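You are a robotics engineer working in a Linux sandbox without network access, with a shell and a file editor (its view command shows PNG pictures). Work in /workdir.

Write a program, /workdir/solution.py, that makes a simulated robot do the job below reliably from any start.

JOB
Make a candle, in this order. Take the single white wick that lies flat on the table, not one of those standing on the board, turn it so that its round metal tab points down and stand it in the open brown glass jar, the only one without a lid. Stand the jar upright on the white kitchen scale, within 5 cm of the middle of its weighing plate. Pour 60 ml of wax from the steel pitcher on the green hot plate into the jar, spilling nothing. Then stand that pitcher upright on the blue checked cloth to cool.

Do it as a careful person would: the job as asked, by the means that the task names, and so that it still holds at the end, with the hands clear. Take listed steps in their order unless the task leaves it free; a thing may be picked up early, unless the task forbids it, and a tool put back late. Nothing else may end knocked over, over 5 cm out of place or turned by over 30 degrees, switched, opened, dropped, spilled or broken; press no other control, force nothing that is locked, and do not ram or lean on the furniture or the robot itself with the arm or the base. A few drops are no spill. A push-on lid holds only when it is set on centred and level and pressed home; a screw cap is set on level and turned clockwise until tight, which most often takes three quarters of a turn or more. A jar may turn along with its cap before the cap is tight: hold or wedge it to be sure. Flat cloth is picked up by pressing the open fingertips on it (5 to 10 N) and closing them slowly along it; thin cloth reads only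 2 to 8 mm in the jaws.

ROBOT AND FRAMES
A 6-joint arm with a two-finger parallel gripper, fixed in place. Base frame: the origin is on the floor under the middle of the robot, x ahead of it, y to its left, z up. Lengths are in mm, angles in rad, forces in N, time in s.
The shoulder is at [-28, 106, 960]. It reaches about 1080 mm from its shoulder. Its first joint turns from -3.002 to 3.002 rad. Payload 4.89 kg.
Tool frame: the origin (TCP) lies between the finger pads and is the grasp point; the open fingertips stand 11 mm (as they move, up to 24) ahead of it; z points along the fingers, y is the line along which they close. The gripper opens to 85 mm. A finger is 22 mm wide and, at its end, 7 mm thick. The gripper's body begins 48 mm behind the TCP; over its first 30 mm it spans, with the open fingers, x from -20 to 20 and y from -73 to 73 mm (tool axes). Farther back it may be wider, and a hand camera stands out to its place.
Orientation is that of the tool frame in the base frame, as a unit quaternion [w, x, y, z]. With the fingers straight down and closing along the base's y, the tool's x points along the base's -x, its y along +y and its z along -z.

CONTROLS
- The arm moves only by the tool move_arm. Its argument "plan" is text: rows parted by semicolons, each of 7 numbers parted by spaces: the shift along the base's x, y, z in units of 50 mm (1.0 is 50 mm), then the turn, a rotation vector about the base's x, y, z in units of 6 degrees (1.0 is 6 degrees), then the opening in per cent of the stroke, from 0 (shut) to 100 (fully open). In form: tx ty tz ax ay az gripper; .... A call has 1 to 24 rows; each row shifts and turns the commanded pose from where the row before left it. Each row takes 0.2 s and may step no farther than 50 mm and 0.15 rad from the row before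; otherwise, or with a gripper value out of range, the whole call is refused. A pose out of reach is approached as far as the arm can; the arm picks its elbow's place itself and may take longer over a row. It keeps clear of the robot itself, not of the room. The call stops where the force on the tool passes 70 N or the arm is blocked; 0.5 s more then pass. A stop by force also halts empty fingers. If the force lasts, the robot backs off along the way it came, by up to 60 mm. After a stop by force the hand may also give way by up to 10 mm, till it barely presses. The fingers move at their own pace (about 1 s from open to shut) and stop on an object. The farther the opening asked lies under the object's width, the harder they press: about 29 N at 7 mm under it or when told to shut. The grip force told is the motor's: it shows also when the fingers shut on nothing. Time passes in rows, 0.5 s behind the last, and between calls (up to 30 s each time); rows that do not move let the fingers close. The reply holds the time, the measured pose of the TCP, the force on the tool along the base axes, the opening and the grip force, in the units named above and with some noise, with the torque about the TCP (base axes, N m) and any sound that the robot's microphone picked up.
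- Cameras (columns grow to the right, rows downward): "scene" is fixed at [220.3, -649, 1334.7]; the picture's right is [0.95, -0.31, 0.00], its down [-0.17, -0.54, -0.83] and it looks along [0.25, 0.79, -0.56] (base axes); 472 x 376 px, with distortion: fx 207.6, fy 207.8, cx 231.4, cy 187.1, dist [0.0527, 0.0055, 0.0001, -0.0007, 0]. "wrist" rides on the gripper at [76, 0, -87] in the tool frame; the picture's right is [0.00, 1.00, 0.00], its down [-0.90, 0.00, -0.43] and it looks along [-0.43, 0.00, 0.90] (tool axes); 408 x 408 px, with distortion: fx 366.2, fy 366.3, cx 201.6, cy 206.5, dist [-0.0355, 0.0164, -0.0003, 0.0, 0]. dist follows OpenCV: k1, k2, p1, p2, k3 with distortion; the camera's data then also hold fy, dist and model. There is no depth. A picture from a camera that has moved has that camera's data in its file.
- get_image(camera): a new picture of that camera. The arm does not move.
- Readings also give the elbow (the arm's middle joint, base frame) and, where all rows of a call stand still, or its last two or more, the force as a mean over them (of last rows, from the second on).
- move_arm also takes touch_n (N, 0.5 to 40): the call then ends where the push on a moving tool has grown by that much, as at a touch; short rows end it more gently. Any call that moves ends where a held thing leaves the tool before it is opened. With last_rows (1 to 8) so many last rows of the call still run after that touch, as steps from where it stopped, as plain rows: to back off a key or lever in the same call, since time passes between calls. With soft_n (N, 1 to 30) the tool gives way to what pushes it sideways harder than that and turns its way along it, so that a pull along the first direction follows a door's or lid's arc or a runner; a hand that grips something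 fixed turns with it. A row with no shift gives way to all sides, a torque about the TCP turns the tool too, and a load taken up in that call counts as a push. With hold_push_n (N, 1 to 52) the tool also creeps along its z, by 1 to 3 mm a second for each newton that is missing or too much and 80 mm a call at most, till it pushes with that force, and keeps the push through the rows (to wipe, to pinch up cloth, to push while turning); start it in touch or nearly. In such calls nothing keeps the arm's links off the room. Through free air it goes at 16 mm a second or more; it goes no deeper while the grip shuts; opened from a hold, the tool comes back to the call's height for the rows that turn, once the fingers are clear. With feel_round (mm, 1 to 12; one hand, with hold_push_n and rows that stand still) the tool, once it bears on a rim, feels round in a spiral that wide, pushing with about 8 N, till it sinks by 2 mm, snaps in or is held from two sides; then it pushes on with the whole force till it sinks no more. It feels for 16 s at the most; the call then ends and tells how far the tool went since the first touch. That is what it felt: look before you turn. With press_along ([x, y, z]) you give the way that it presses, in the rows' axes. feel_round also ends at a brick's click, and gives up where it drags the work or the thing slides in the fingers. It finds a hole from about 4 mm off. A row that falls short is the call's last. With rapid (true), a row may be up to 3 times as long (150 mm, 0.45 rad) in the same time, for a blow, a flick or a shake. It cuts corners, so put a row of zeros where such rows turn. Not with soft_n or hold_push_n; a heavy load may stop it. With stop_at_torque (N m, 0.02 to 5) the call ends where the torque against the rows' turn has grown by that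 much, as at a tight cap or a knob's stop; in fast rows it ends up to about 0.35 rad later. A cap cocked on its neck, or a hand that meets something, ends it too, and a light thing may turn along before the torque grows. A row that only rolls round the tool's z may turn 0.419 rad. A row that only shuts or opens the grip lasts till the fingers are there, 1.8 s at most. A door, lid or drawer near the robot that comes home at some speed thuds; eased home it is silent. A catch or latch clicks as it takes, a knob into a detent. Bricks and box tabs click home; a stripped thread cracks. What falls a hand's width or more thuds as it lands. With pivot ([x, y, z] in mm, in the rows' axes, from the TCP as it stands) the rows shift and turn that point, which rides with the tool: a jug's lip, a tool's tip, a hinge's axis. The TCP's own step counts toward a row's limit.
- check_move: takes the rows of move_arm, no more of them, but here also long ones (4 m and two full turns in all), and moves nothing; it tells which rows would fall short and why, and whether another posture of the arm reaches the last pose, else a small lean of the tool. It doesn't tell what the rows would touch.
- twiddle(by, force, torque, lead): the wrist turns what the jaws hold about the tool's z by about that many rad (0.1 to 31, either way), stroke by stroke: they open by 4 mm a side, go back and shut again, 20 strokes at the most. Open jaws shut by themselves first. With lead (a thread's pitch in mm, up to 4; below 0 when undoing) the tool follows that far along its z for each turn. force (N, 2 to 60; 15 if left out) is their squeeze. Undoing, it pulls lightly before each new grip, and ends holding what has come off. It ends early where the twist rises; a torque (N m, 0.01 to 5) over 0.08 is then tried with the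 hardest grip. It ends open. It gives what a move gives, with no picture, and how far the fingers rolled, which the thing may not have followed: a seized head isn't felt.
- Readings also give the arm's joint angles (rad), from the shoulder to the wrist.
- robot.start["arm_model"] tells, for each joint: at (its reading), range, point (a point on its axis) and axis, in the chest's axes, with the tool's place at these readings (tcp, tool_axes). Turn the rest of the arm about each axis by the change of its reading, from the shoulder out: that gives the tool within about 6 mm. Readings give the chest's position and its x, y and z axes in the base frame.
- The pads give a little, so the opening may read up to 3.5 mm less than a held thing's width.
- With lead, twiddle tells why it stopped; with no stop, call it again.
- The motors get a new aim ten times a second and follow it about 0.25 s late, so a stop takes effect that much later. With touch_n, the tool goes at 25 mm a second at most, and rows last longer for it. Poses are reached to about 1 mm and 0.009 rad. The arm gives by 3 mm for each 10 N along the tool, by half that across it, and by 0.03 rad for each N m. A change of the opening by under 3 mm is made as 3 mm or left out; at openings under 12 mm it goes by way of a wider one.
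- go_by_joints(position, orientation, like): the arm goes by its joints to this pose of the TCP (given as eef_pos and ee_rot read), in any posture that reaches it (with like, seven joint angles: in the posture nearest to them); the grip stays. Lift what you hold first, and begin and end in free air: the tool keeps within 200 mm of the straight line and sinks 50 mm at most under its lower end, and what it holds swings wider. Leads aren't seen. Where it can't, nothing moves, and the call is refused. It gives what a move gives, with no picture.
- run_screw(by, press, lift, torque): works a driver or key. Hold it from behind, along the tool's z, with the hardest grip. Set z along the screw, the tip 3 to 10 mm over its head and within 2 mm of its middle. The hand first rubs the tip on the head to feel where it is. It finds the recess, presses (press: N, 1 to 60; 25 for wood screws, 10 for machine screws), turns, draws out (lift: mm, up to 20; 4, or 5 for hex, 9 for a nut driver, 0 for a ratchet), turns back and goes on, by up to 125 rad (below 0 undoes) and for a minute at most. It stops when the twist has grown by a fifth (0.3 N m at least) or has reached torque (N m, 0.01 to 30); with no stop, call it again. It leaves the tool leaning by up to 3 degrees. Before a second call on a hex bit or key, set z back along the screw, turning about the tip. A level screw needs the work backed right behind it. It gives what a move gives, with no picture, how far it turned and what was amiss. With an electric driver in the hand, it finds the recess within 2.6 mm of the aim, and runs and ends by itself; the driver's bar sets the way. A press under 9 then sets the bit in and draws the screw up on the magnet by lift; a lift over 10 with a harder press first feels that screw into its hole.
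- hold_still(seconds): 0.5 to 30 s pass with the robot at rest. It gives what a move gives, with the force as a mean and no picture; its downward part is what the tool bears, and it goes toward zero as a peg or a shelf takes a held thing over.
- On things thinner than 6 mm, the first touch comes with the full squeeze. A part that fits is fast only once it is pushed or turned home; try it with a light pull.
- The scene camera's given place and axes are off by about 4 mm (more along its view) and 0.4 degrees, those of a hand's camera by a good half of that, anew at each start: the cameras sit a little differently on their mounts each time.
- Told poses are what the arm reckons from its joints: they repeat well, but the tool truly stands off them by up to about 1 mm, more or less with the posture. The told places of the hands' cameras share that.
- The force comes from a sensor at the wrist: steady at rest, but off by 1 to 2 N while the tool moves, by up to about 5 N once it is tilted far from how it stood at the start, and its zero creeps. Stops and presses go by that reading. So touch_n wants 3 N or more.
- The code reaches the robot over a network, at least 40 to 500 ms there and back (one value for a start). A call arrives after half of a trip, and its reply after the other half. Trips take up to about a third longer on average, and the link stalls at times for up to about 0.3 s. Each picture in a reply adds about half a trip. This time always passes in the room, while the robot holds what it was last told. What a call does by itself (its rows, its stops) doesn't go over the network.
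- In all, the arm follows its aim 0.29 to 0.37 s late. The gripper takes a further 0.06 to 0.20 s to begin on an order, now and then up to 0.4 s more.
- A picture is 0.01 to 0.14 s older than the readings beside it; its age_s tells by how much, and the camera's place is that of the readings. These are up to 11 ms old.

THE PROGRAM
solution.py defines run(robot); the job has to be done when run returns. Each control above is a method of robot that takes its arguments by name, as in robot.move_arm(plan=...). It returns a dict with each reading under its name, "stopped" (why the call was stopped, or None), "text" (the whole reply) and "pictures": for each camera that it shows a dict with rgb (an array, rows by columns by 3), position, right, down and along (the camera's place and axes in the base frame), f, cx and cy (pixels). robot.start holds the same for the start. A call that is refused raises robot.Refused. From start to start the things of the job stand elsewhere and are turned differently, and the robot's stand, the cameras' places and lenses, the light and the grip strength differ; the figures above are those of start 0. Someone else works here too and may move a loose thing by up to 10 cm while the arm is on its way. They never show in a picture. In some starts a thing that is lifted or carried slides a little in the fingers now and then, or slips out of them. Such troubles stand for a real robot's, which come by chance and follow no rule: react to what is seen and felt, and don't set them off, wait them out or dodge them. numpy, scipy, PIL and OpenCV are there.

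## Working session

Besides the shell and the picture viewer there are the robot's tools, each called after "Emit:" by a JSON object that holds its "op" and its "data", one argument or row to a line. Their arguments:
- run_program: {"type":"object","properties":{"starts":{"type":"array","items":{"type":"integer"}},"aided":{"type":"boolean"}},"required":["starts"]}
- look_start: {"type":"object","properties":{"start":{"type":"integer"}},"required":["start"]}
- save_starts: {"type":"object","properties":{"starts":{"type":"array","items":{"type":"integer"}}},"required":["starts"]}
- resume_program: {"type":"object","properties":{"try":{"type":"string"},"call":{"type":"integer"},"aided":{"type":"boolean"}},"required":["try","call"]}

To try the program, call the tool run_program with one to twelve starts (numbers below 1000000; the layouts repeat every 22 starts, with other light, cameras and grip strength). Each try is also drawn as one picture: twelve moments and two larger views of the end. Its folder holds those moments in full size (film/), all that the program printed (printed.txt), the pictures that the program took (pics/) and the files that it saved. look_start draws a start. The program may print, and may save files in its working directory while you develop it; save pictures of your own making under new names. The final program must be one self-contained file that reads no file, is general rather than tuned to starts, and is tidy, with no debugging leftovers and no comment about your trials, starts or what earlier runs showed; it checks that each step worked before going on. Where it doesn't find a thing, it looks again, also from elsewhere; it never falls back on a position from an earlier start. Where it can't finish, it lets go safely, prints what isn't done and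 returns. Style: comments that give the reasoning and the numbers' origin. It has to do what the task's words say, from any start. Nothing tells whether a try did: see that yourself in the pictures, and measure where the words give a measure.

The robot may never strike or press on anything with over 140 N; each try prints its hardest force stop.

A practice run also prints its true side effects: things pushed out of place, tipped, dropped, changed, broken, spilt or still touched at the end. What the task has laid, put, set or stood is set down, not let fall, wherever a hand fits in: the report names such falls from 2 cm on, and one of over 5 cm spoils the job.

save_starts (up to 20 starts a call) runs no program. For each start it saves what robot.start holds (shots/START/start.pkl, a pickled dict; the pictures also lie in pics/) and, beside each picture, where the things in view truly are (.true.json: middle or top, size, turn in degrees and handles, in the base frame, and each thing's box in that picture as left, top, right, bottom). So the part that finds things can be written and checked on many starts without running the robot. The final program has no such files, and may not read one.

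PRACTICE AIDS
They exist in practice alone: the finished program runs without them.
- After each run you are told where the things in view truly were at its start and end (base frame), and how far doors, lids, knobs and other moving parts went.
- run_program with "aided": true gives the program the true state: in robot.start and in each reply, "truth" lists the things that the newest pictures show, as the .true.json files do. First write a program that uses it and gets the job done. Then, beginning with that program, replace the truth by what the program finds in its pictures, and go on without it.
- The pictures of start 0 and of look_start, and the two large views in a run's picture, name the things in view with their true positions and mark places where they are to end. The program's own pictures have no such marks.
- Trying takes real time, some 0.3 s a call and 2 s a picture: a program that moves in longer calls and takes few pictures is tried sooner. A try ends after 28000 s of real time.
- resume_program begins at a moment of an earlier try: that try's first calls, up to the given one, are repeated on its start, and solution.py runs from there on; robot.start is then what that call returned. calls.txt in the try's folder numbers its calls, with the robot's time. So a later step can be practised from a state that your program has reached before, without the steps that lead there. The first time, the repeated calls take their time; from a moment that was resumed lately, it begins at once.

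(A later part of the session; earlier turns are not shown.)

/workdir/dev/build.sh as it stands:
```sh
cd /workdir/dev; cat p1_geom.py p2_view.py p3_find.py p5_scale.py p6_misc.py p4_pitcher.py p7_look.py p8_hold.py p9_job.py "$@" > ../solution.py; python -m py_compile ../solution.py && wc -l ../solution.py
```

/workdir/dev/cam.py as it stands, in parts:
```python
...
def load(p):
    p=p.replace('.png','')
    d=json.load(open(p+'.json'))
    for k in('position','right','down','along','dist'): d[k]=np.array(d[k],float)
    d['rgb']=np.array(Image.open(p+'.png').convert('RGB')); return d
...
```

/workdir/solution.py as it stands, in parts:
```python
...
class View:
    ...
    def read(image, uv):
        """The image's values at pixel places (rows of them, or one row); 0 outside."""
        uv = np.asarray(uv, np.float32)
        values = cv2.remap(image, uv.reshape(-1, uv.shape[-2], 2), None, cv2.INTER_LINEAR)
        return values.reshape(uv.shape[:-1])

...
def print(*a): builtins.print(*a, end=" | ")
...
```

View /workdir/pics/m.png

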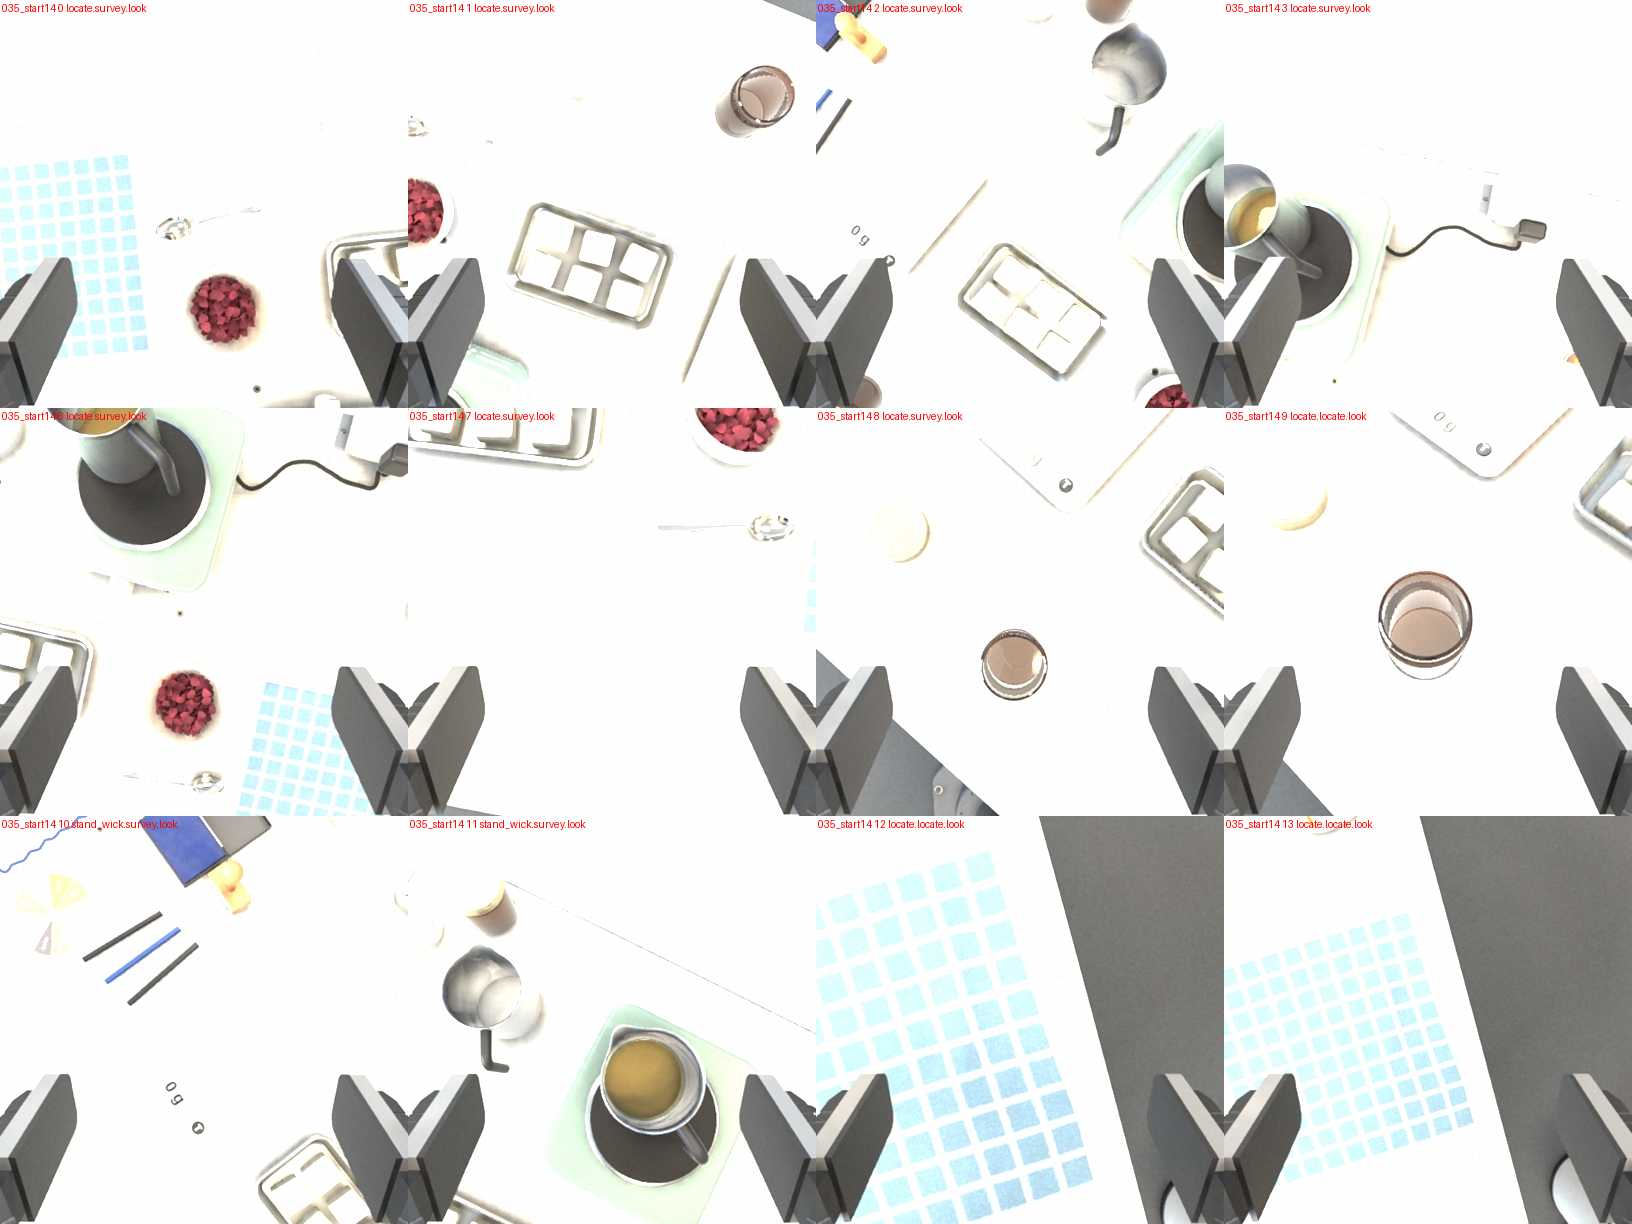

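```bash
cd /workdir && sh dev/build.sh && mkdir -p dev/v56 && cp dev/p*.py solution.py dev/v56/ && grep -nE "pickle|open\(|truth|debug|dbg|print\(" solution.py; grep -niE "#.*(trial|\btry\b|tries|\bruns?\b|\bstart\b|earlier|tested|seen in)" solution.py; awk 'length>100' solution.py; python3 - <<'E'
import ast,re,collections
src=open('/workdir/solution.py').read(); t=ast.parse(src)
names=collections.Counter(re.findall(r'[A-Za-z_]\w*',src))
defs=[n.name for n in ast.walk(t) if isinstance(n,(ast.FunctionDef,ast.ClassDef))]+[x.id for n in t.body if isinstance(n,ast.Assign) for tg in n.targets for x in ast.walk(tg) if isinstance(x,ast.Name)]
print('unused:',[d for d in defs if names[d]<2])
E
sed -n '/    def take_pitcher/,/    def turn_pitcher/p' solution.py
```

```text
1518 ../solution.py
1444:        print(f"Poured {poured} g of wax, which is {poured / WAX_DENSITY:.0f} ml.")
1510:            print(f"Trouble ({steps[0][0]}): {trouble}")
1515:                print(f"The hand could not get clear: {trouble}")
1518:    print("Not done: " + "; ".join(left) if left else "The candle is made.")
1066:DRY_TILT = 49.0           # nothing runs out below this tilt, even with the pitcher half full
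1473:        self.hand.wait(6)                                     # the wax runs on for some seconds
unused: []
    def take_pitcher(self):
        hand = self.hand
        for _ in range(5):
            pitcher, _ = self.locate("pitcher")
            upright = tipped(pitcher.heading, 0)
            p, rot = handle_grip(pitcher.at + upright @ TOP_BAR, upright)
            before = p - HANDLE_APPROACH * rot[:, 2]
            wanted = self.spout_heading(pitcher.at)
            if abs(wrap(pitcher.heading - wanted)) < 35 and self.model.slack(
                    [(at, rot) for at in (p, level(p, HIGH), level(before, FLIP_HEIGHT))],
                    flipped=True) > 2 * SAFE_SLACK:
                break
            self.turn_pitcher(pitcher, wanted)
        else:
            raise Trouble("the pitcher's handle could not be turned to the hand")
        hand.opening = HANDLE_OPENING
        hand.travel(before, rot, HIGH, flipped=True)
        x = fit_handle(hand.view(), pitcher.at, pitcher.heading)
        if x is None or np.abs(x).max() > 12:
            raise Trouble("the pitcher is no longer where it was")
        # From above, the black handle merges with the black plate; this side view corrects it.
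        off = upright @ [x[0], x[1], 0]
        hand.shift(off)
        self.put_back = lambda: leave_handle(hand, pitcher.at)
        for deeper in (0, 4, 8):              # a bar short of the crook wedges the jaws open
            if hand.move(p + off + deeper * rot[:, 2], speed=25, touch=5):
                raise Trouble("the fingers met the pitcher")
            self.grip("pitcher's handle", 7, 17)
            if hand.width < SNUG_WIDTH:
                break
            hand.set_opening(HANDLE_OPENING)
        else:
            raise Trouble("the handle does not lie snug in the fingers")
        self.pitcher = held = HeldPitcher(hand)
        self.put_back = lambda: held.set_down(pitcher.at + off, pitcher.heading)
        hand.shift(15 * UP, speed=15)

    def turn_pitcher(self, pitcher, wanted):
```

Emit:
{"op": "run_program", "data": {
  "starts": [4415,4416,4417,4419,4420,4421]
}}

```text
start 4415: the program ran to its end; ended at 504 s after 201 calls; force stops 0; side effects: none; picture: runs/056_start4415/film.png
truly, at the start (base frame, mm): waxed wick middle [495.0, 106.0, 745.0], turned -90.0 degrees; candle jar middle [425.0, 309.0, 783.0], turned -26.0 degrees; kitchen scale pan top [778.0, 490.0, 758.0], turned -90.0 degrees; pouring pitcher middle [1028.0, 81.0, 871.0], turned 158.0 degrees; cleaning cloth middle [700.0, -237.0, 741.0], its own corners [[565.0, -115.0, 741.0], [579.0, -371.0, 741.0], [834.0, -360.0, 741.0], [823.0, -101.0, 742.0]], 100% lying open; soy wax block middle [725.0, 230.0, 751.0], turned -82.0 degrees; soy wax block middle [728.0, 172.0, 751.0], turned -84.0 degrees; soy wax block middle [722.0, 288.0, 751.0], turned -93.0 degrees
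truly, at the end (base frame, mm): candle jar middle [793.0, 485.0, 801.0], turned -112.0 degrees; kitchen scale pan top [778.0, 490.0, 758.0], turned -90.0 degrees; pouring pitcher middle [687.0, -257.0, 798.0], turned 55.0 degrees; cleaning cloth middle [700.0, -237.0, 741.0], its own corners [[565.0, -115.0, 741.0], [579.0, -371.0, 741.0], [834.0, -360.0, 741.0], [823.0, -101.0, 742.0]], 100% lying open; teaspoon middle [660.0, -20.0, 747.0], turned -80.0 degrees; petal bowl middle [770.0, -10.0, 768.0], turned -90.0 degrees; spray bottle trigger middle [993.0, -354.0, 965.0], turned to -0.0 degrees (shut 0.0, open 20.0)
truly, parts that move: heat dial turns from 0 (shut) to 150 (open) degrees: 0 at the start, 0 to 0 on the way, 0 at the end; kitchen scale tare button slides from 0 (shut) to 2 (open) mm: -0 at the start, -0 to -0 on the way, -0 at the end; spray bottle trigger turns from 0 (shut) to 20 (open) degrees: -0 at the start, -0 to -0 on the way, -0 at the end
Poured 54 g of wax, which is 61 ml.
The candle is made.

start 4416: the program ran to its end; ended at 453 s after 213 calls; force stops 0; side effects: none; picture: runs/056_start4416/film.png
truly, at the start (base frame, mm): waxed wick middle [495.0, 106.0, 745.0], turned -90.0 degrees; candle jar middle [589.0, 246.0, 783.0], turned -115.0 degrees; kitchen scale pan top [778.0, 490.0, 758.0], turned -90.0 degrees; pouring pitcher middle [1036.0, 125.0, 871.0], turned 120.0 degrees; cleaning cloth middle [700.0, -237.0, 741.0], its own corners [[565.0, -115.0, 741.0], [579.0, -371.0, 741.0], [834.0, -360.0, 741.0], [823.0, -101.0, 742.0]], 100% lying open
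truly, at the end (base frame, mm): candle jar middle [794.0, 492.0, 801.0], turned -74.0 degrees; kitchen scale pan top [778.0, 490.0, 758.0], turned -90.0 degrees; pouring pitcher middle [688.0, -255.0, 798.0], turned 55.0 degrees; cleaning cloth middle [700.0, -237.0, 741.0], its own corners [[565.0, -115.0, 741.0], [579.0, -371.0, 741.0], [834.0, -360.0, 741.0], [823.0, -101.0, 742.0]], 100% lying open; teaspoon middle [660.0, -20.0, 747.0], turned -80.0 degrees; petal bowl middle [770.0, -10.0, 768.0], turned -90.0 degrees
truly, parts that move: kitchen scale tare button slides from 0 (shut) to 2 (open) mm: -0 at the start, -0 to -0 on the way, -0 at the end; heat dial turns from 0 (shut) to 150 (open) degrees: 0 at the start, 0 to 0 on the way, 0 at the end; spray bottle trigger turns from 0 (shut) to 20 (open) degrees: -0 at the start, -0 to -0 on the way, -0 at the end
Poured 54 g of wax, which is 61 ml.
The candle is made.

start 4417: the program ran to its end; ended at 464 s after 197 calls; force stops 0; side effects: none; picture: runs/056_start4417/film.png
truly, at the start (base frame, mm): waxed wick middle [495.0, 106.0, 745.0], turned -90.0 degrees; candle jar middle [532.0, 231.0, 783.0], turned 151.0 degrees; kitchen scale pan top [778.0, 490.0, 758.0], turned -90.0 degrees; pouring pitcher middle [1021.0, 127.0, 871.0], turned 126.0 degrees; cleaning cloth middle [700.0, -237.0, 741.0], its own corners [[565.0, -115.0, 741.0], [579.0, -371.0, 741.0], [834.0, -360.0, 741.0], [823.0, -101.0, 742.0]], 100% lying open
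truly, at the end (base frame, mm): candle jar middle [795.0, 494.0, 801.0], turned -141.0 degrees; kitchen scale pan top [778.0, 490.0, 758.0], turned -90.0 degrees; pouring pitcher middle [688.0, -251.0, 798.0], turned 50.0 degrees; cleaning cloth middle [700.0, -237.0, 741.0], its own corners [[565.0, -115.0, 741.0], [579.0, -371.0, 741.0], [834.0, -360.0, 741.0], [823.0, -101.0, 742.0]], 100% lying open; teaspoon middle [660.0, -20.0, 747.0], turned -80.0 degrees; petal bowl middle [770.0, -10.0, 768.0], turned -90.0 degrees; spray bottle trigger middle [992.0, -355.0, 965.0], turned to -0.0 degrees (shut 0.0, open 20.0)
truly, parts that move: heat dial turns from 0 (shut) to 150 (open) degrees: 0 at the start, 0 to 0 on the way, 0 at the end; kitchen scale tare button slides from 0 (shut) to 2 (open) mm: -0 at the start, -0 to -0 on the way, -0 at the end; spray bottle trigger turns from 0 (shut) to 20 (open) degrees: -0 at the start, -0 to -0 on the way, -0 at the end
Poured 53 g of wax, which is 60 ml.
The candle is made.

start 4419: the program ran to its end; ended at 447 s after 180 calls; force stops 0; side effects: none; picture: runs/056_start4419/film.png
truly, at the start (base frame, mm): waxed wick middle [495.0, 56.0, 745.0], turned -90.0 degrees; candle jar middle [585.0, 254.0, 783.0], turned -86.0 degrees; kitchen scale pan top [778.0, 440.0, 758.0], turned -90.0 degrees; pouring pitcher middle [1005.0, 61.0, 871.0], turned -32.0 degrees; cleaning cloth middle [700.0, -287.0, 741.0], its own corners [[565.0, -165.0, 741.0], [579.0, -421.0, 741.0], [834.0, -410.0, 741.0], [823.0, -151.0, 742.0]], 100% lying open; teaspoon middle [660.0, -70.0, 747.0], turned -80.0 degrees; petal bowl middle [770.0, -60.0, 768.0], turned -90.0 degrees
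truly, at the end (base frame, mm): candle jar middle [796.0, 442.0, 801.0], turned -31.0 degrees; kitchen scale pan top [778.0, 440.0, 758.0], turned -90.0 degrees; pouring pitcher middle [686.0, -300.0, 798.0], turned 51.0 degrees; cleaning cloth middle [700.0, -287.0, 741.0], its own corners [[565.0, -165.0, 741.0], [579.0, -421.0, 741.0], [834.0, -410.0, 741.0], [823.0, -151.0, 742.0]], 100% lying open; teaspoon middle [660.0, -70.0, 747.0], turned -80.0 degrees; petal bowl middle [770.0, -60.0, 768.0], turned -90.0 degrees; spray bottle trigger middle [992.0, -405.0, 965.0], turned to -0.0 degrees (shut 0.0, open 20.0)
truly, parts that move: heat dial turns from 0 (shut) to 150 (open) degrees: 0 at the start, 0 to 0 on the way, 0 at the end; kitchen scale tare button slides from 0 (shut) to 2 (open) mm: -0 at the start, -0 to -0 on the way, -0 at the end; spray bottle trigger turns from 0 (shut) to 20 (open) degrees: -0 at the start, -0 to -0 on the way, -0 at the end
Poured 54 g of wax, which is 61 ml.
The candle is made.

start 4420: the program ran to its end; ended at 397 s after 170 calls; force stops 0; side effects: none; picture: runs/056_start4420/film.png
truly, at the start (base frame, mm): waxed wick middle [495.0, 106.0, 745.0], turned -90.0 degrees; candle jar middle [563.0, 262.0, 783.0], turned -126.0 degrees; kitchen scale pan top [778.0, 490.0, 758.0], turned -90.0 degrees; pouring pitcher middle [1030.0, 85.0, 871.0], turned 28.0 degrees; cleaning cloth middle [700.0, -237.0, 741.0], its own corners [[565.0, -115.0, 741.0], [579.0, -371.0, 741.0], [834.0, -360.0, 741.0], [823.0, -101.0, 742.0]], 100% lying open
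truly, at the end (base frame, mm): candle jar middle [793.0, 489.0, 801.0], turned -70.0 degrees; kitchen scale pan top [778.0, 490.0, 758.0], turned -90.0 degrees; pouring pitcher middle [689.0, -258.0, 798.0], turned 53.0 degrees; cleaning cloth middle [700.0, -237.0, 741.0], its own corners [[565.0, -115.0, 741.0], [579.0, -371.0, 741.0], [834.0, -360.0, 741.0], [823.0, -101.0, 742.0]], 100% lying open; teaspoon middle [660.0, -20.0, 747.0], turned -80.0 degrees; petal bowl middle [770.0, -10.0, 768.0], turned -90.0 degrees; spray bottle trigger middle [992.0, -355.0, 965.0], turned to -0.0 degrees (shut 0.0, open 20.0)
truly, parts that move: heat dial turns from 0 (shut) to 150 (open) degrees: 0 at the start, 0 to 0 on the way, 0 at the end; kitchen scale tare button slides from 0 (shut) to 2 (open) mm: -0 at the start, -0 to -0 on the way, -0 at the end; spray bottle trigger turns from 0 (shut) to 20 (open) degrees: -0 at the start, -0 to -0 on the way, -0 at the end
Poured 53 g of wax, which is 60 ml.
The candle is made.

start 4421: the program ran to its end; ended at 562 s after 204 calls; force stops 0; side effects: none; picture: runs/056_start4421/film.png
truly, at the start (base frame, mm): waxed wick middle [445.0, 56.0, 745.0], turned -90.0 degrees; candle jar middle [407.0, 275.0, 783.0], turned -56.0 degrees; kitchen scale pan top [728.0, 440.0, 758.0], turned -90.0 degrees; pouring pitcher middle [988.0, 27.0, 871.0], turned 175.0 degrees; cleaning cloth middle [650.0, -287.0, 741.0], its own corners [[515.0, -165.0, 741.0], [529.0, -421.0, 741.0], [784.0, -410.0, 741.0], [773.0, -151.0, 742.0]], 100% lying open; soy wax block middle [678.0, 122.0, 751.0], turned -84.0 degrees; soy wax block middle [675.0, 180.0, 751.0], turned -82.0 degrees; soy wax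 block middle [728.0, 122.0, 751.0], turned -90.0 degrees; wax tray middle [700.0, 180.0, 749.0], turned -87.0 degrees; petal bowl middle [720.0, -60.0, 768.0], turned -90.0 degrees; soy wax block middle [725.0, 180.0, 751.0], turned -88.0 degrees; soy wax block middle [672.0, 238.0, 751.0], turned -93.0 degrees; teaspoon middle [610.0, -70.0, 747.0], turned -80.0 degrees
truly, at the end (base frame, mm): pouring pitcher middle [634.0, -296.0, 798.0], turned 50.0 degrees; cleaning cloth middle [650.0, -287.0, 741.0], its own corners [[515.0, -165.0, 741.0], [529.0, -421.0, 741.0], [784.0, -410.0, 741.0], [773.0, -151.0, 742.0]], 100% lying open; teaspoon middle [610.0, -70.0, 747.0], turned -80.0 degrees; petal bowl middle [720.0, -60.0, 768.0], turned -90.0 degrees; spray bottle trigger middle [943.0, -404.0, 965.0], turned to -0.0 degrees (shut 0.0, open 20.0)
truly, parts that move: heat dial turns from 0 (shut) to 150 (open) degrees: 0 at the start, 0 to 0 on the way, 0 at the end; kitchen scale tare button slides from 0 (shut) to 2 (open) mm: -0 at the start, -0 to -0 on the way, -0 at the end; spray bottle trigger turns from 0 (shut) to 20 (open) degrees: -0 at the start, -0 to -0 on the way, -0 at the end
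Poured 54 g of wax, which is 61 ml.
The candle is made.
```

```bash
cd /workdir && cat > dev/ends.py <<'E'
import sys,glob
from PIL import Image,ImageDraw
ds=sorted(glob.glob('/workdir/runs/%s_*'%sys.argv[1])); S=408
W=Image.new('RGB',(S*4,S*((len(ds)+1)//2)))
for k,d in enumerate(ds):
    ps=sorted(glob.glob(d+'/pics/*_wrist.png'))
    import json
    # the last picture with a level-ish camera is the last weighing
    w=[p for p in ps if abs(json.load(open(p[:-3]+'json'))['along'][2])<0.5][-1]
    for j,p in enumerate((w,ps[-1])):
        i=Image.open(p).convert('RGB')
        if j==0: i=i.crop((188,0,408,220)).rotate(-65,Image.BICUBIC).resize((S,S),Image.LANCZOS)
        ImageDraw.Draw(i).text((2,2),d[-9:]+' '+p[-13:-10],fill=(255,0,0)); W.paste(i,(S*((k%2)*2+j),S*(k//2)))
W.save('/workdir/pics/m.png')
E
python3 dev/ends.py 056
```

```text
(no output)
```

View /workdir/pics/m.png

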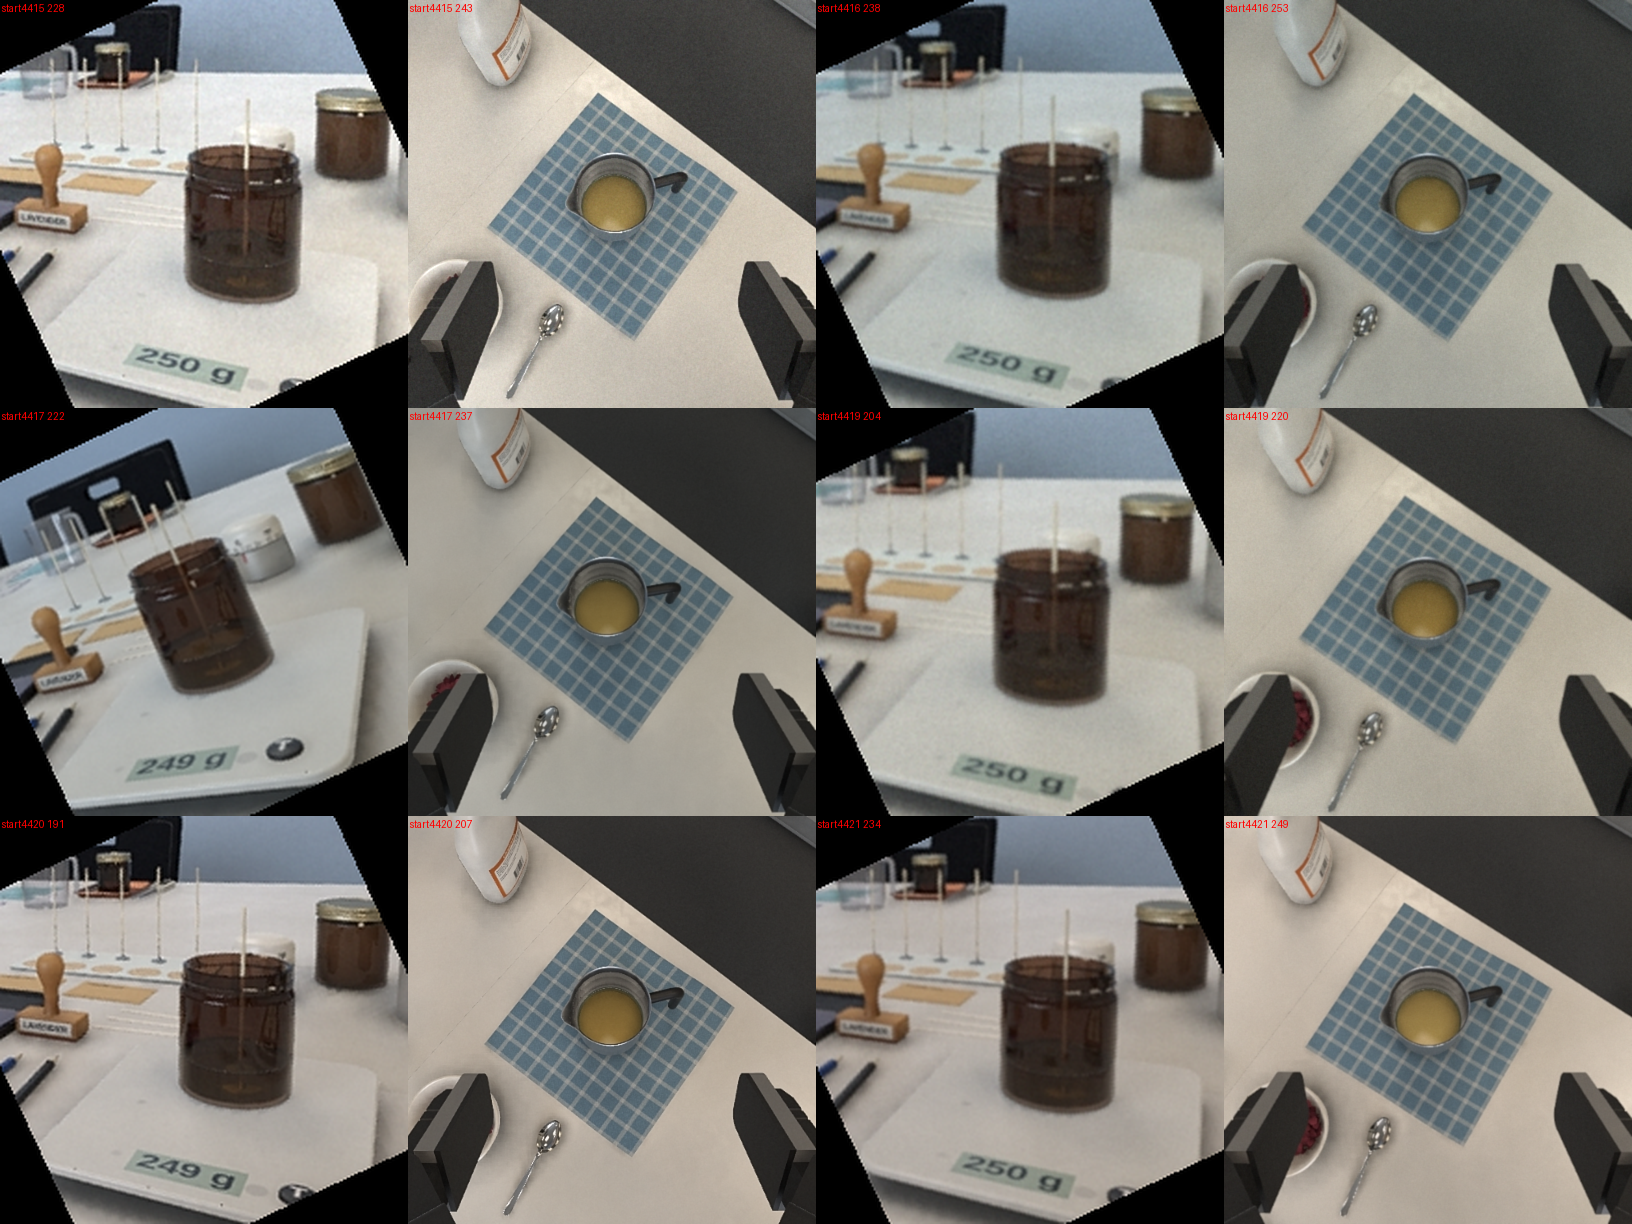

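Emit:
{"op": "run_program", "data": {
  "starts": [5501,5506,5508,5511,5518,5502]
}}

```text
start 5501: the program ran to its end; ended at 498 s after 193 calls; force stops 0; side effects: none; picture: runs/057_start5501/film.png
truly, at the start (base frame, mm): waxed wick middle [445.0, 56.0, 745.0], turned -90.0 degrees; candle jar middle [344.0, 396.0, 783.0], turned -168.0 degrees; kitchen scale pan top [728.0, 440.0, 758.0], turned -90.0 degrees; pouring pitcher middle [984.0, 16.0, 871.0], turned -179.0 degrees; cleaning cloth middle [650.0, -287.0, 741.0], its own corners [[515.0, -165.0, 741.0], [529.0, -421.0, 741.0], [784.0, -410.0, 741.0], [773.0, -151.0, 742.0]], 100% lying open
truly, at the end (base frame, mm): pouring pitcher middle [634.0, -301.0, 798.0], turned 49.0 degrees; cleaning cloth middle [650.0, -287.0, 741.0], its own corners [[515.0, -165.0, 741.0], [529.0, -421.0, 741.0], [784.0, -410.0, 741.0], [773.0, -151.0, 742.0]], 100% lying open; teaspoon middle [610.0, -70.0, 747.0], turned -80.0 degrees; petal bowl middle [720.0, -60.0, 768.0], turned -90.0 degrees; spray bottle trigger middle [942.0, -405.0, 965.0], turned to -0.0 degrees (shut 0.0, open 20.0)
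truly, parts that move: heat dial turns from 0 (shut) to 150 (open) degrees: 0 at the start, 0 to 0 on the way, 0 at the end; kitchen scale tare button slides from 0 (shut) to 2 (open) mm: -0 at the start, -0 to -0 on the way, -0 at the end; spray bottle trigger turns from 0 (shut) to 20 (open) degrees: -0 at the start, -0 to -0 on the way, -0 at the end
Poured 53 g of wax, which is 60 ml.
The candle is made.

start 5506: the program ran to its end; ended at 430 s after 174 calls; force stops 0; side effects: none; picture: runs/057_start5506/film.png
truly, at the start (base frame, mm): waxed wick middle [545.0, 6.0, 745.0], turned -90.0 degrees; candle jar middle [454.0, 241.0, 783.0], turned 135.0 degrees; kitchen scale pan top [828.0, 390.0, 758.0], turned -90.0 degrees; pouring pitcher middle [1051.0, -19.0, 871.0], turned 161.0 degrees; cleaning cloth middle [750.0, -337.0, 741.0], its own corners [[615.0, -215.0, 741.0], [629.0, -471.0, 741.0], [884.0, -460.0, 741.0], [873.0, -201.0, 742.0]], 100% lying open; jar lid middle [550.0, 450.0, 747.0], turned -90.0 degrees
truly, at the end (base frame, mm): candle jar middle [843.0, 394.0, 801.0], turned 50.0 degrees; kitchen scale pan top [828.0, 390.0, 758.0], turned -90.0 degrees; pouring pitcher middle [738.0, -351.0, 798.0], turned 49.0 degrees; cleaning cloth middle [750.0, -337.0, 741.0], its own corners [[615.0, -215.0, 741.0], [629.0, -471.0, 741.0], [884.0, -460.0, 741.0], [873.0, -201.0, 742.0]], 100% lying open; teaspoon middle [710.0, -120.0, 747.0], turned -80.0 degrees; petal bowl middle [820.0, -110.0, 768.0], turned -90.0 degrees; spray bottle trigger middle [1042.0, -455.0, 965.0], turned to -0.0 degrees (shut 0.0, open 20.0)
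truly, parts that move: kitchen scale tare button slides from 0 (shut) to 2 (open) mm: -0 at the start, -0 to -0 on the way, -0 at the end; heat dial turns from 0 (shut) to 150 (open) degrees: 0 at the start, 0 to 0 on the way, 0 at the end; spray bottle trigger turns from 0 (shut) to 20 (open) degrees: -0 at the start, -0 to -0 on the way, -0 at the end
Poured 54 g of wax, which is 61 ml.
The candle is made.

start 5508: the program ran to its end; ended at 512 s after 216 calls; force stops 0; side effects: none; picture: runs/057_start5508/film.png
truly, at the start (base frame, mm): waxed wick middle [545.0, 56.0, 745.0], turned -90.0 degrees; candle jar middle [544.0, 235.0, 783.0], turned 34.0 degrees; kitchen scale pan top [828.0, 440.0, 758.0], turned -90.0 degrees; pouring pitcher middle [1048.0, 58.0, 871.0], turned -122.0 degrees; cleaning cloth middle [750.0, -287.0, 741.0], its own corners [[615.0, -165.0, 741.0], [629.0, -421.0, 741.0], [884.0, -410.0, 741.0], [873.0, -151.0, 742.0]], 100% lying open; soy wax block middle [778.0, 122.0, 751.0], turned -84.0 degrees; soy wax block middle [775.0, 180.0, 751.0], turned -82.0 degrees; teaspoon middle [710.0, -70.0, 747.0], turned -80.0 degrees; soy wax block middle [772.0, 238.0, 751.0], turned -93.0 degrees; wax tray middle [800.0, 180.0, 749.0], turned -87.0 degrees; soy wax block middle [828.0, 122.0, 751.0], turned -90.0 degrees; soy wax block middle [825.0, 180.0, 751.0], turned -88.0 degrees; petal bowl middle [820.0, -60.0, 768.0], turned -90.0 degrees
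truly, at the end (base frame, mm): candle jar middle [844.0, 440.0, 801.0], turned 97.0 degrees; kitchen scale pan top [828.0, 440.0, 758.0], turned -90.0 degrees; pouring pitcher middle [732.0, -303.0, 799.0], turned 53.0 degrees; cleaning cloth middle [750.0, -287.0, 741.0], its own corners [[615.0, -165.0, 741.0], [629.0, -421.0, 741.0], [884.0, -410.0, 741.0], [873.0, -151.0, 742.0]], 100% lying open; teaspoon middle [710.0, -70.0, 747.0], turned -80.0 degrees; petal bowl middle [820.0, -60.0, 768.0], turned -90.0 degrees
truly, parts that move: kitchen scale tare button slides from 0 (shut) to 2 (open) mm: -0 at the start, -0 to -0 on the way, -0 at the end; heat dial turns from 0 (shut) to 150 (open) degrees: 0 at the start, 0 to 0 on the way, 0 at the end
Poured 54 g of wax, which is 61 ml.
The candle is made.

start 5511: the program ran to its end; ended at 555 s after 206 calls; force stops 0; side effects: none; picture: runs/057_start5511/film.png
truly, at the start (base frame, mm): waxed wick middle [495.0, 106.0, 745.0], turned -90.0 degrees; candle jar middle [434.0, 240.0, 783.0], turned 116.0 degrees; kitchen scale pan top [778.0, 490.0, 758.0], turned -90.0 degrees; pouring pitcher middle [1040.0, 90.0, 871.0], turned -139.0 degrees; cleaning cloth middle [700.0, -237.0, 741.0], its own corners [[565.0, -115.0, 741.0], [579.0, -371.0, 741.0], [834.0, -360.0, 741.0], [823.0, -101.0, 742.0]], 100% lying open; teaspoon middle [660.0, -20.0, 747.0], turned -80.0 degrees; petal bowl middle [770.0, -10.0, 768.0], turned -90.0 degrees; soy wax block middle [728.0, 172.0, 751.0], turned -84.0 degrees; soy wax block middle [778.0, 172.0, 751.0], turned -90.0 degrees; soy wax block middle [725.0, 230.0, 751.0], turned -82.0 degrees
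truly, at the end (base frame, mm): candle jar middle [795.0, 490.0, 801.0], turned 40.0 degrees; kitchen scale pan top [778.0, 490.0, 758.0], turned -90.0 degrees; pouring pitcher middle [689.0, -256.0, 798.0], turned 55.0 degrees; cleaning cloth middle [700.0, -237.0, 741.0], its own corners [[565.0, -115.0, 741.0], [579.0, -371.0, 741.0], [834.0, -360.0, 741.0], [823.0, -101.0, 742.0]], 100% lying open; teaspoon middle [660.0, -20.0, 747.0], turned -80.0 degrees; petal bowl middle [770.0, -10.0, 768.0], turned -90.0 degrees
truly, parts that move: heat dial turns from 0 (shut) to 150 (open) degrees: 0 at the start, 0 to 0 on the way, 0 at the end; kitchen scale tare button slides from 0 (shut) to 2 (open) mm: -0 at the start, -0 to -0 on the way, -0 at the end; spray bottle trigger turns from 0 (shut) to 20 (open) degrees: -0 at the start, -0 to -0 on the way, -0 at the end
Poured 53 g of wax, which is 60 ml.
The candle is made.

start 5518: the program ran to its end; ended at 497 s after 188 calls; force stops 0; side effects: none; picture: runs/057_start5518/film.png
truly, at the start (base frame, mm): waxed wick middle [495.0, 56.0, 745.0], turned -90.0 degrees; candle jar middle [594.0, 397.0, 783.0], turned 105.0 degrees; kitchen scale pan top [778.0, 440.0, 758.0], turned -90.0 degrees; pouring pitcher middle [1024.0, 86.0, 871.0], turned -20.0 degrees; cleaning cloth middle [700.0, -287.0, 741.0], its own corners [[565.0, -165.0, 741.0], [579.0, -421.0, 741.0], [834.0, -410.0, 741.0], [823.0, -151.0, 742.0]], 100% lying open; teaspoon middle [660.0, -70.0, 747.0], turned -80.0 degrees; petal bowl middle [770.0, -60.0, 768.0], turned -90.0 degrees
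truly, at the end (base frame, mm): candle jar middle [795.0, 438.0, 801.0], turned 119.0 degrees; kitchen scale pan top [778.0, 440.0, 758.0], turned -90.0 degrees; pouring pitcher middle [691.0, -301.0, 798.0], turned 52.0 degrees; cleaning cloth middle [700.0, -287.0, 741.0], its own corners [[565.0, -165.0, 741.0], [579.0, -421.0, 741.0], [834.0, -410.0, 741.0], [823.0, -151.0, 742.0]], 100% lying open; teaspoon middle [660.0, -70.0, 747.0], turned -80.0 degrees; petal bowl middle [770.0, -60.0, 768.0], turned -90.0 degrees
truly, parts that move: heat dial turns from 0 (shut) to 150 (open) degrees: 0 at the start, 0 to 0 on the way, 0 at the end; kitchen scale tare button slides from 0 (shut) to 2 (open) mm: -0 at the start, -0 to -0 on the way, -0 at the end; spray bottle trigger turns from 0 (shut) to 20 (open) degrees: -0 at the start, -0 to -0 on the way, -0 at the end
Poured 55 g of wax, which is 62 ml.
The candle is made.

start 5502: the program ran to its end; ended at 471 s after 188 calls; force stops 0; side effects: none; picture: runs/057_start5502/film.png
truly, at the start (base frame, mm): waxed wick middle [495.0, 6.0, 745.0], turned -90.0 degrees; candle jar middle [616.0, 84.0, 783.0], turned -176.0 degrees; kitchen scale pan top [778.0, 390.0, 758.0], turned -90.0 degrees; pouring pitcher middle [1021.0, -15.0, 871.0], turned -135.0 degrees; cleaning cloth middle [700.0, -337.0, 741.0], its own corners [[565.0, -215.0, 741.0], [579.0, -471.0, 741.0], [834.0, -460.0, 741.0], [823.0, -201.0, 742.0]], 100% lying open; teaspoon middle [660.0, -120.0, 747.0], turned -80.0 degrees; petal bowl middle [770.0, -110.0, 768.0], turned -90.0 degrees; soy wax block middle [728.0, 72.0, 751.0], turned -84.0 degrees; soy wax block middle [778.0, 72.0, 751.0],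 turned -90.0 degrees; soy wax block middle [725.0, 130.0, 751.0], turned -82.0 degrees
truly, at the end (base frame, mm): candle jar middle [796.0, 390.0, 801.0], turned -96.0 degrees; kitchen scale pan top [778.0, 390.0, 758.0], turned -90.0 degrees; pouring pitcher middle [689.0, -354.0, 798.0], turned 46.0 degrees; cleaning cloth middle [700.0, -337.0, 741.0], its own corners [[565.0, -215.0, 741.0], [579.0, -471.0, 741.0], [834.0, -460.0, 741.0], [823.0, -201.0, 742.0]], 100% lying open; teaspoon middle [660.0, -120.0, 747.0], turned -80.0 degrees; petal bowl middle [770.0, -110.0, 768.0], turned -90.0 degrees
truly, parts that move: heat dial turns from 0 (shut) to 150 (open) degrees: 0 at the start, 0 to 0 on the way, 0 at the end; kitchen scale tare button slides from 0 (shut) to 2 (open) mm: -0 at the start, -0 to -0 on the way, -0 at the end; spray bottle trigger turns from 0 (shut) to 20 (open) degrees: -0 at the start, -0 to -0 on the way, -0 at the end
Poured 52 g of wax, which is 59 ml.
The candle is made.
```

```bash
cd /workdir && python3 dev/ends.py 057 && python3 - <<'E'
import glob,json,numpy as np
for d in sorted(glob.glob('/workdir/runs/05[67]_*')):
    C=[json.load(open(p)) for p in sorted(glob.glob(d+'/pics/*_wrist.json'))]
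    roll=[round(float(np.degrees(np.arctan2(-c['right'][2],-c['down'][2])))) for c in C if abs(c['along'][2])<0.5 and c['position'][1]>250 and c['position'][0]<700 and abs(c['right'][2])>0.5]
    # low pictures with a level jaw line: approach (about 846) and carry of the jar
    low=[round(c['position'][2]) for c in C if abs(c['right'][2])<0.1 and abs(c['along'][2])<0.5]
    print(d[-9:],'roll at weighings',roll,'| camera heights, leaning hand',low)
E
cmp solution.py runs/057_start5502/solution.py && cmp solution.py runs/056_start4415/solution.py && echo same file
```

```text
start4415 roll at weighings [68, 68, 69, 69, 68, 69] | camera heights, leaning hand [953, 874, 804, 831, 831, 830, 830, 831, 831]
start4416 roll at weighings [68, 68, 68, 68, 68] | camera heights, leaning hand [952, 874, 804, 832, 831, 831, 831, 874, 803, 831, 875, 804, 832, 832, 832]
start4417 roll at weighings [89, 89, 89, 89, 89, 89] | camera heights, leaning hand [952, 874, 803, 830, 830, 830, 830, 830, 830]
start4419 roll at weighings [68, 68, 68, 68, 68] | camera heights, leaning hand [952, 873, 803, 831, 831, 830, 830, 831]
start4420 roll at weighings [68, 68, 68, 68] | camera heights, leaning hand [952, 874, 803, 831, 831, 831, 831, 832, 831]
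start4421 roll at weighings [68, 68, 68, 68, 68, 68] | camera heights, leaning hand [953, 874, 804, 831, 832, 831, 832, 832, 832]
start5501 roll at weighings [68, 68, 68, 68, 69] | camera heights, leaning hand [952, 875, 805, 832, 832, 832, 832, 832]
start5502 roll at weighings [68, 68, 68, 68] | camera heights, leaning hand [952, 873, 803, 830, 831, 831, 831, 832, 831, 831]
start5506 roll at weighings [68, 68, 69, 68, 68] | camera heights, leaning hand [952, 875, 804, 832, 832, 832, 831, 832, 832]
start5508 roll at weighings [68, 68, 68, 68, 68, 68, 68] | camera heights, leaning hand [952, 874, 803, 831, 831, 831, 831, 831, 831]
start5511 roll at weighings [68, 68, 68, 68, 69, 68] | camera heights, leaning hand [952, 874, 804, 832, 832, 832, 832, 832, 832, 832]
start5518 roll at weighings [68, 68, 68, 68, 68, 68] | camera heights, leaning hand [952, 874, 804, 832, 831]
same file
```

View /workdir/pics/m.png

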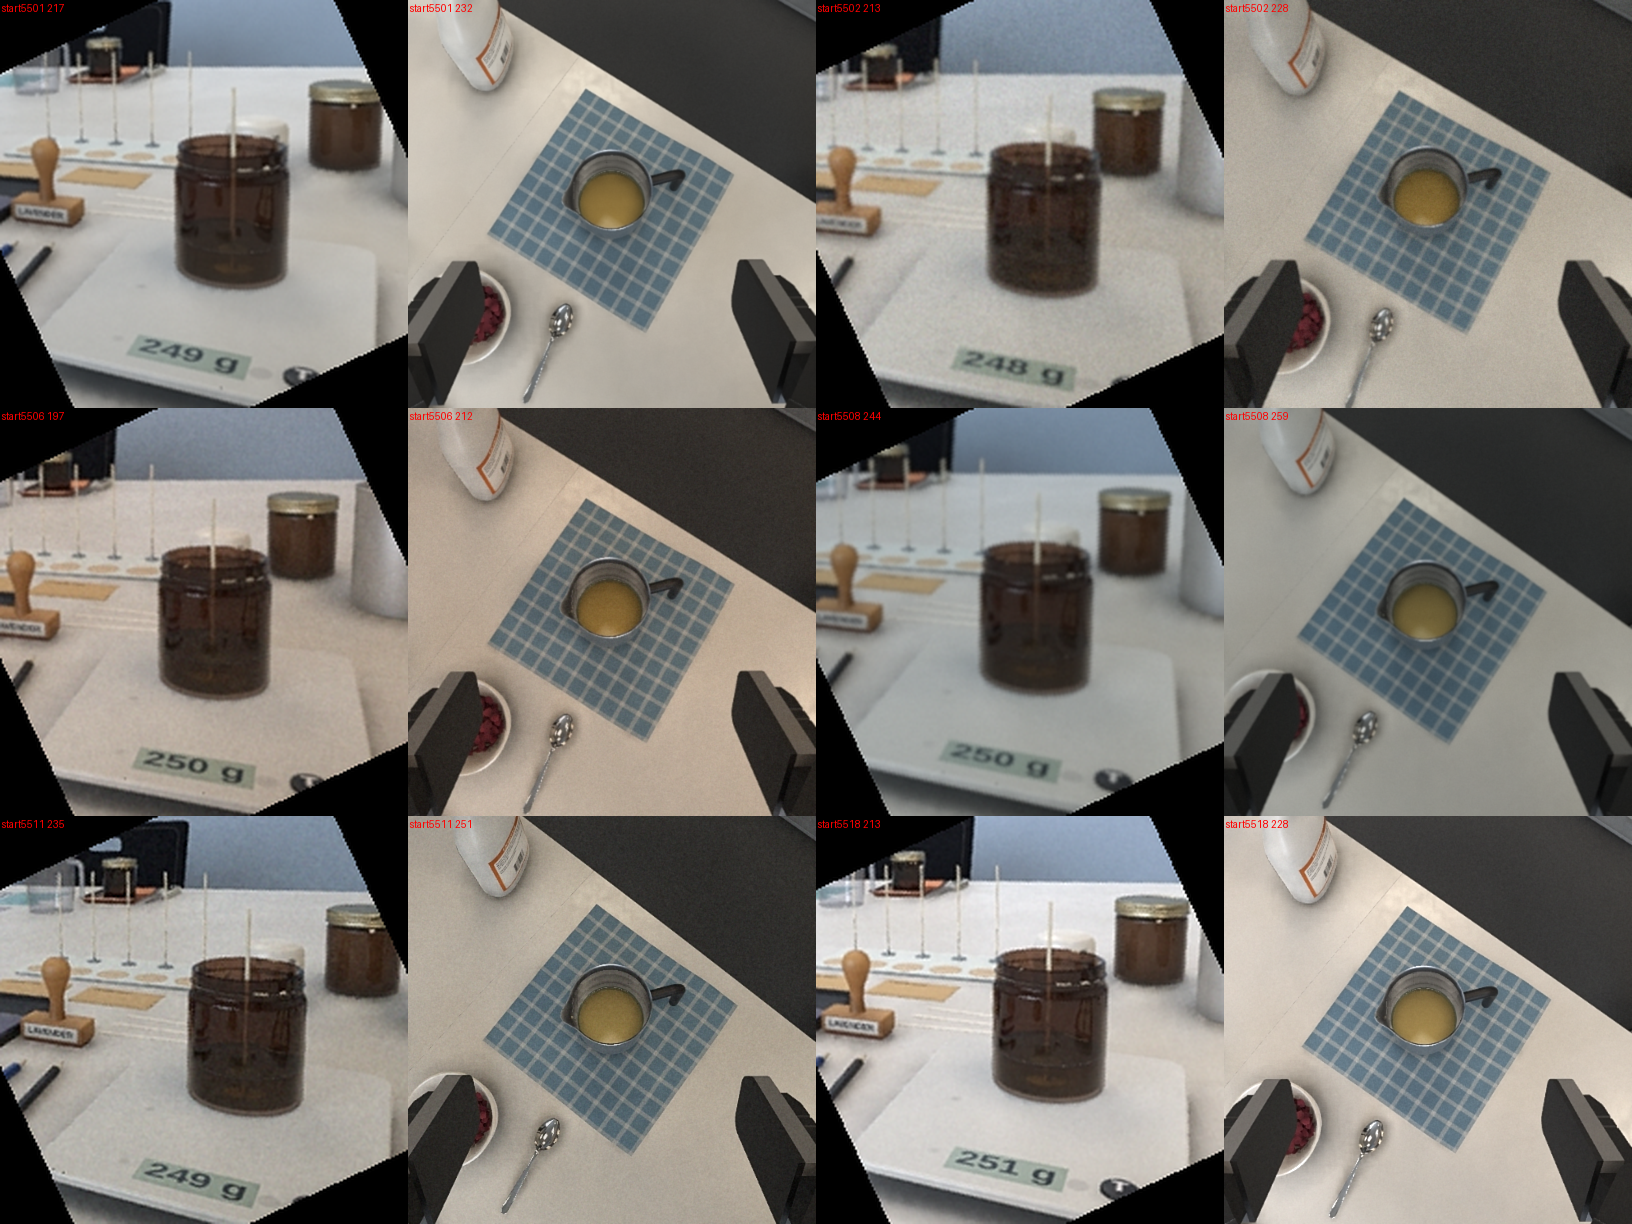

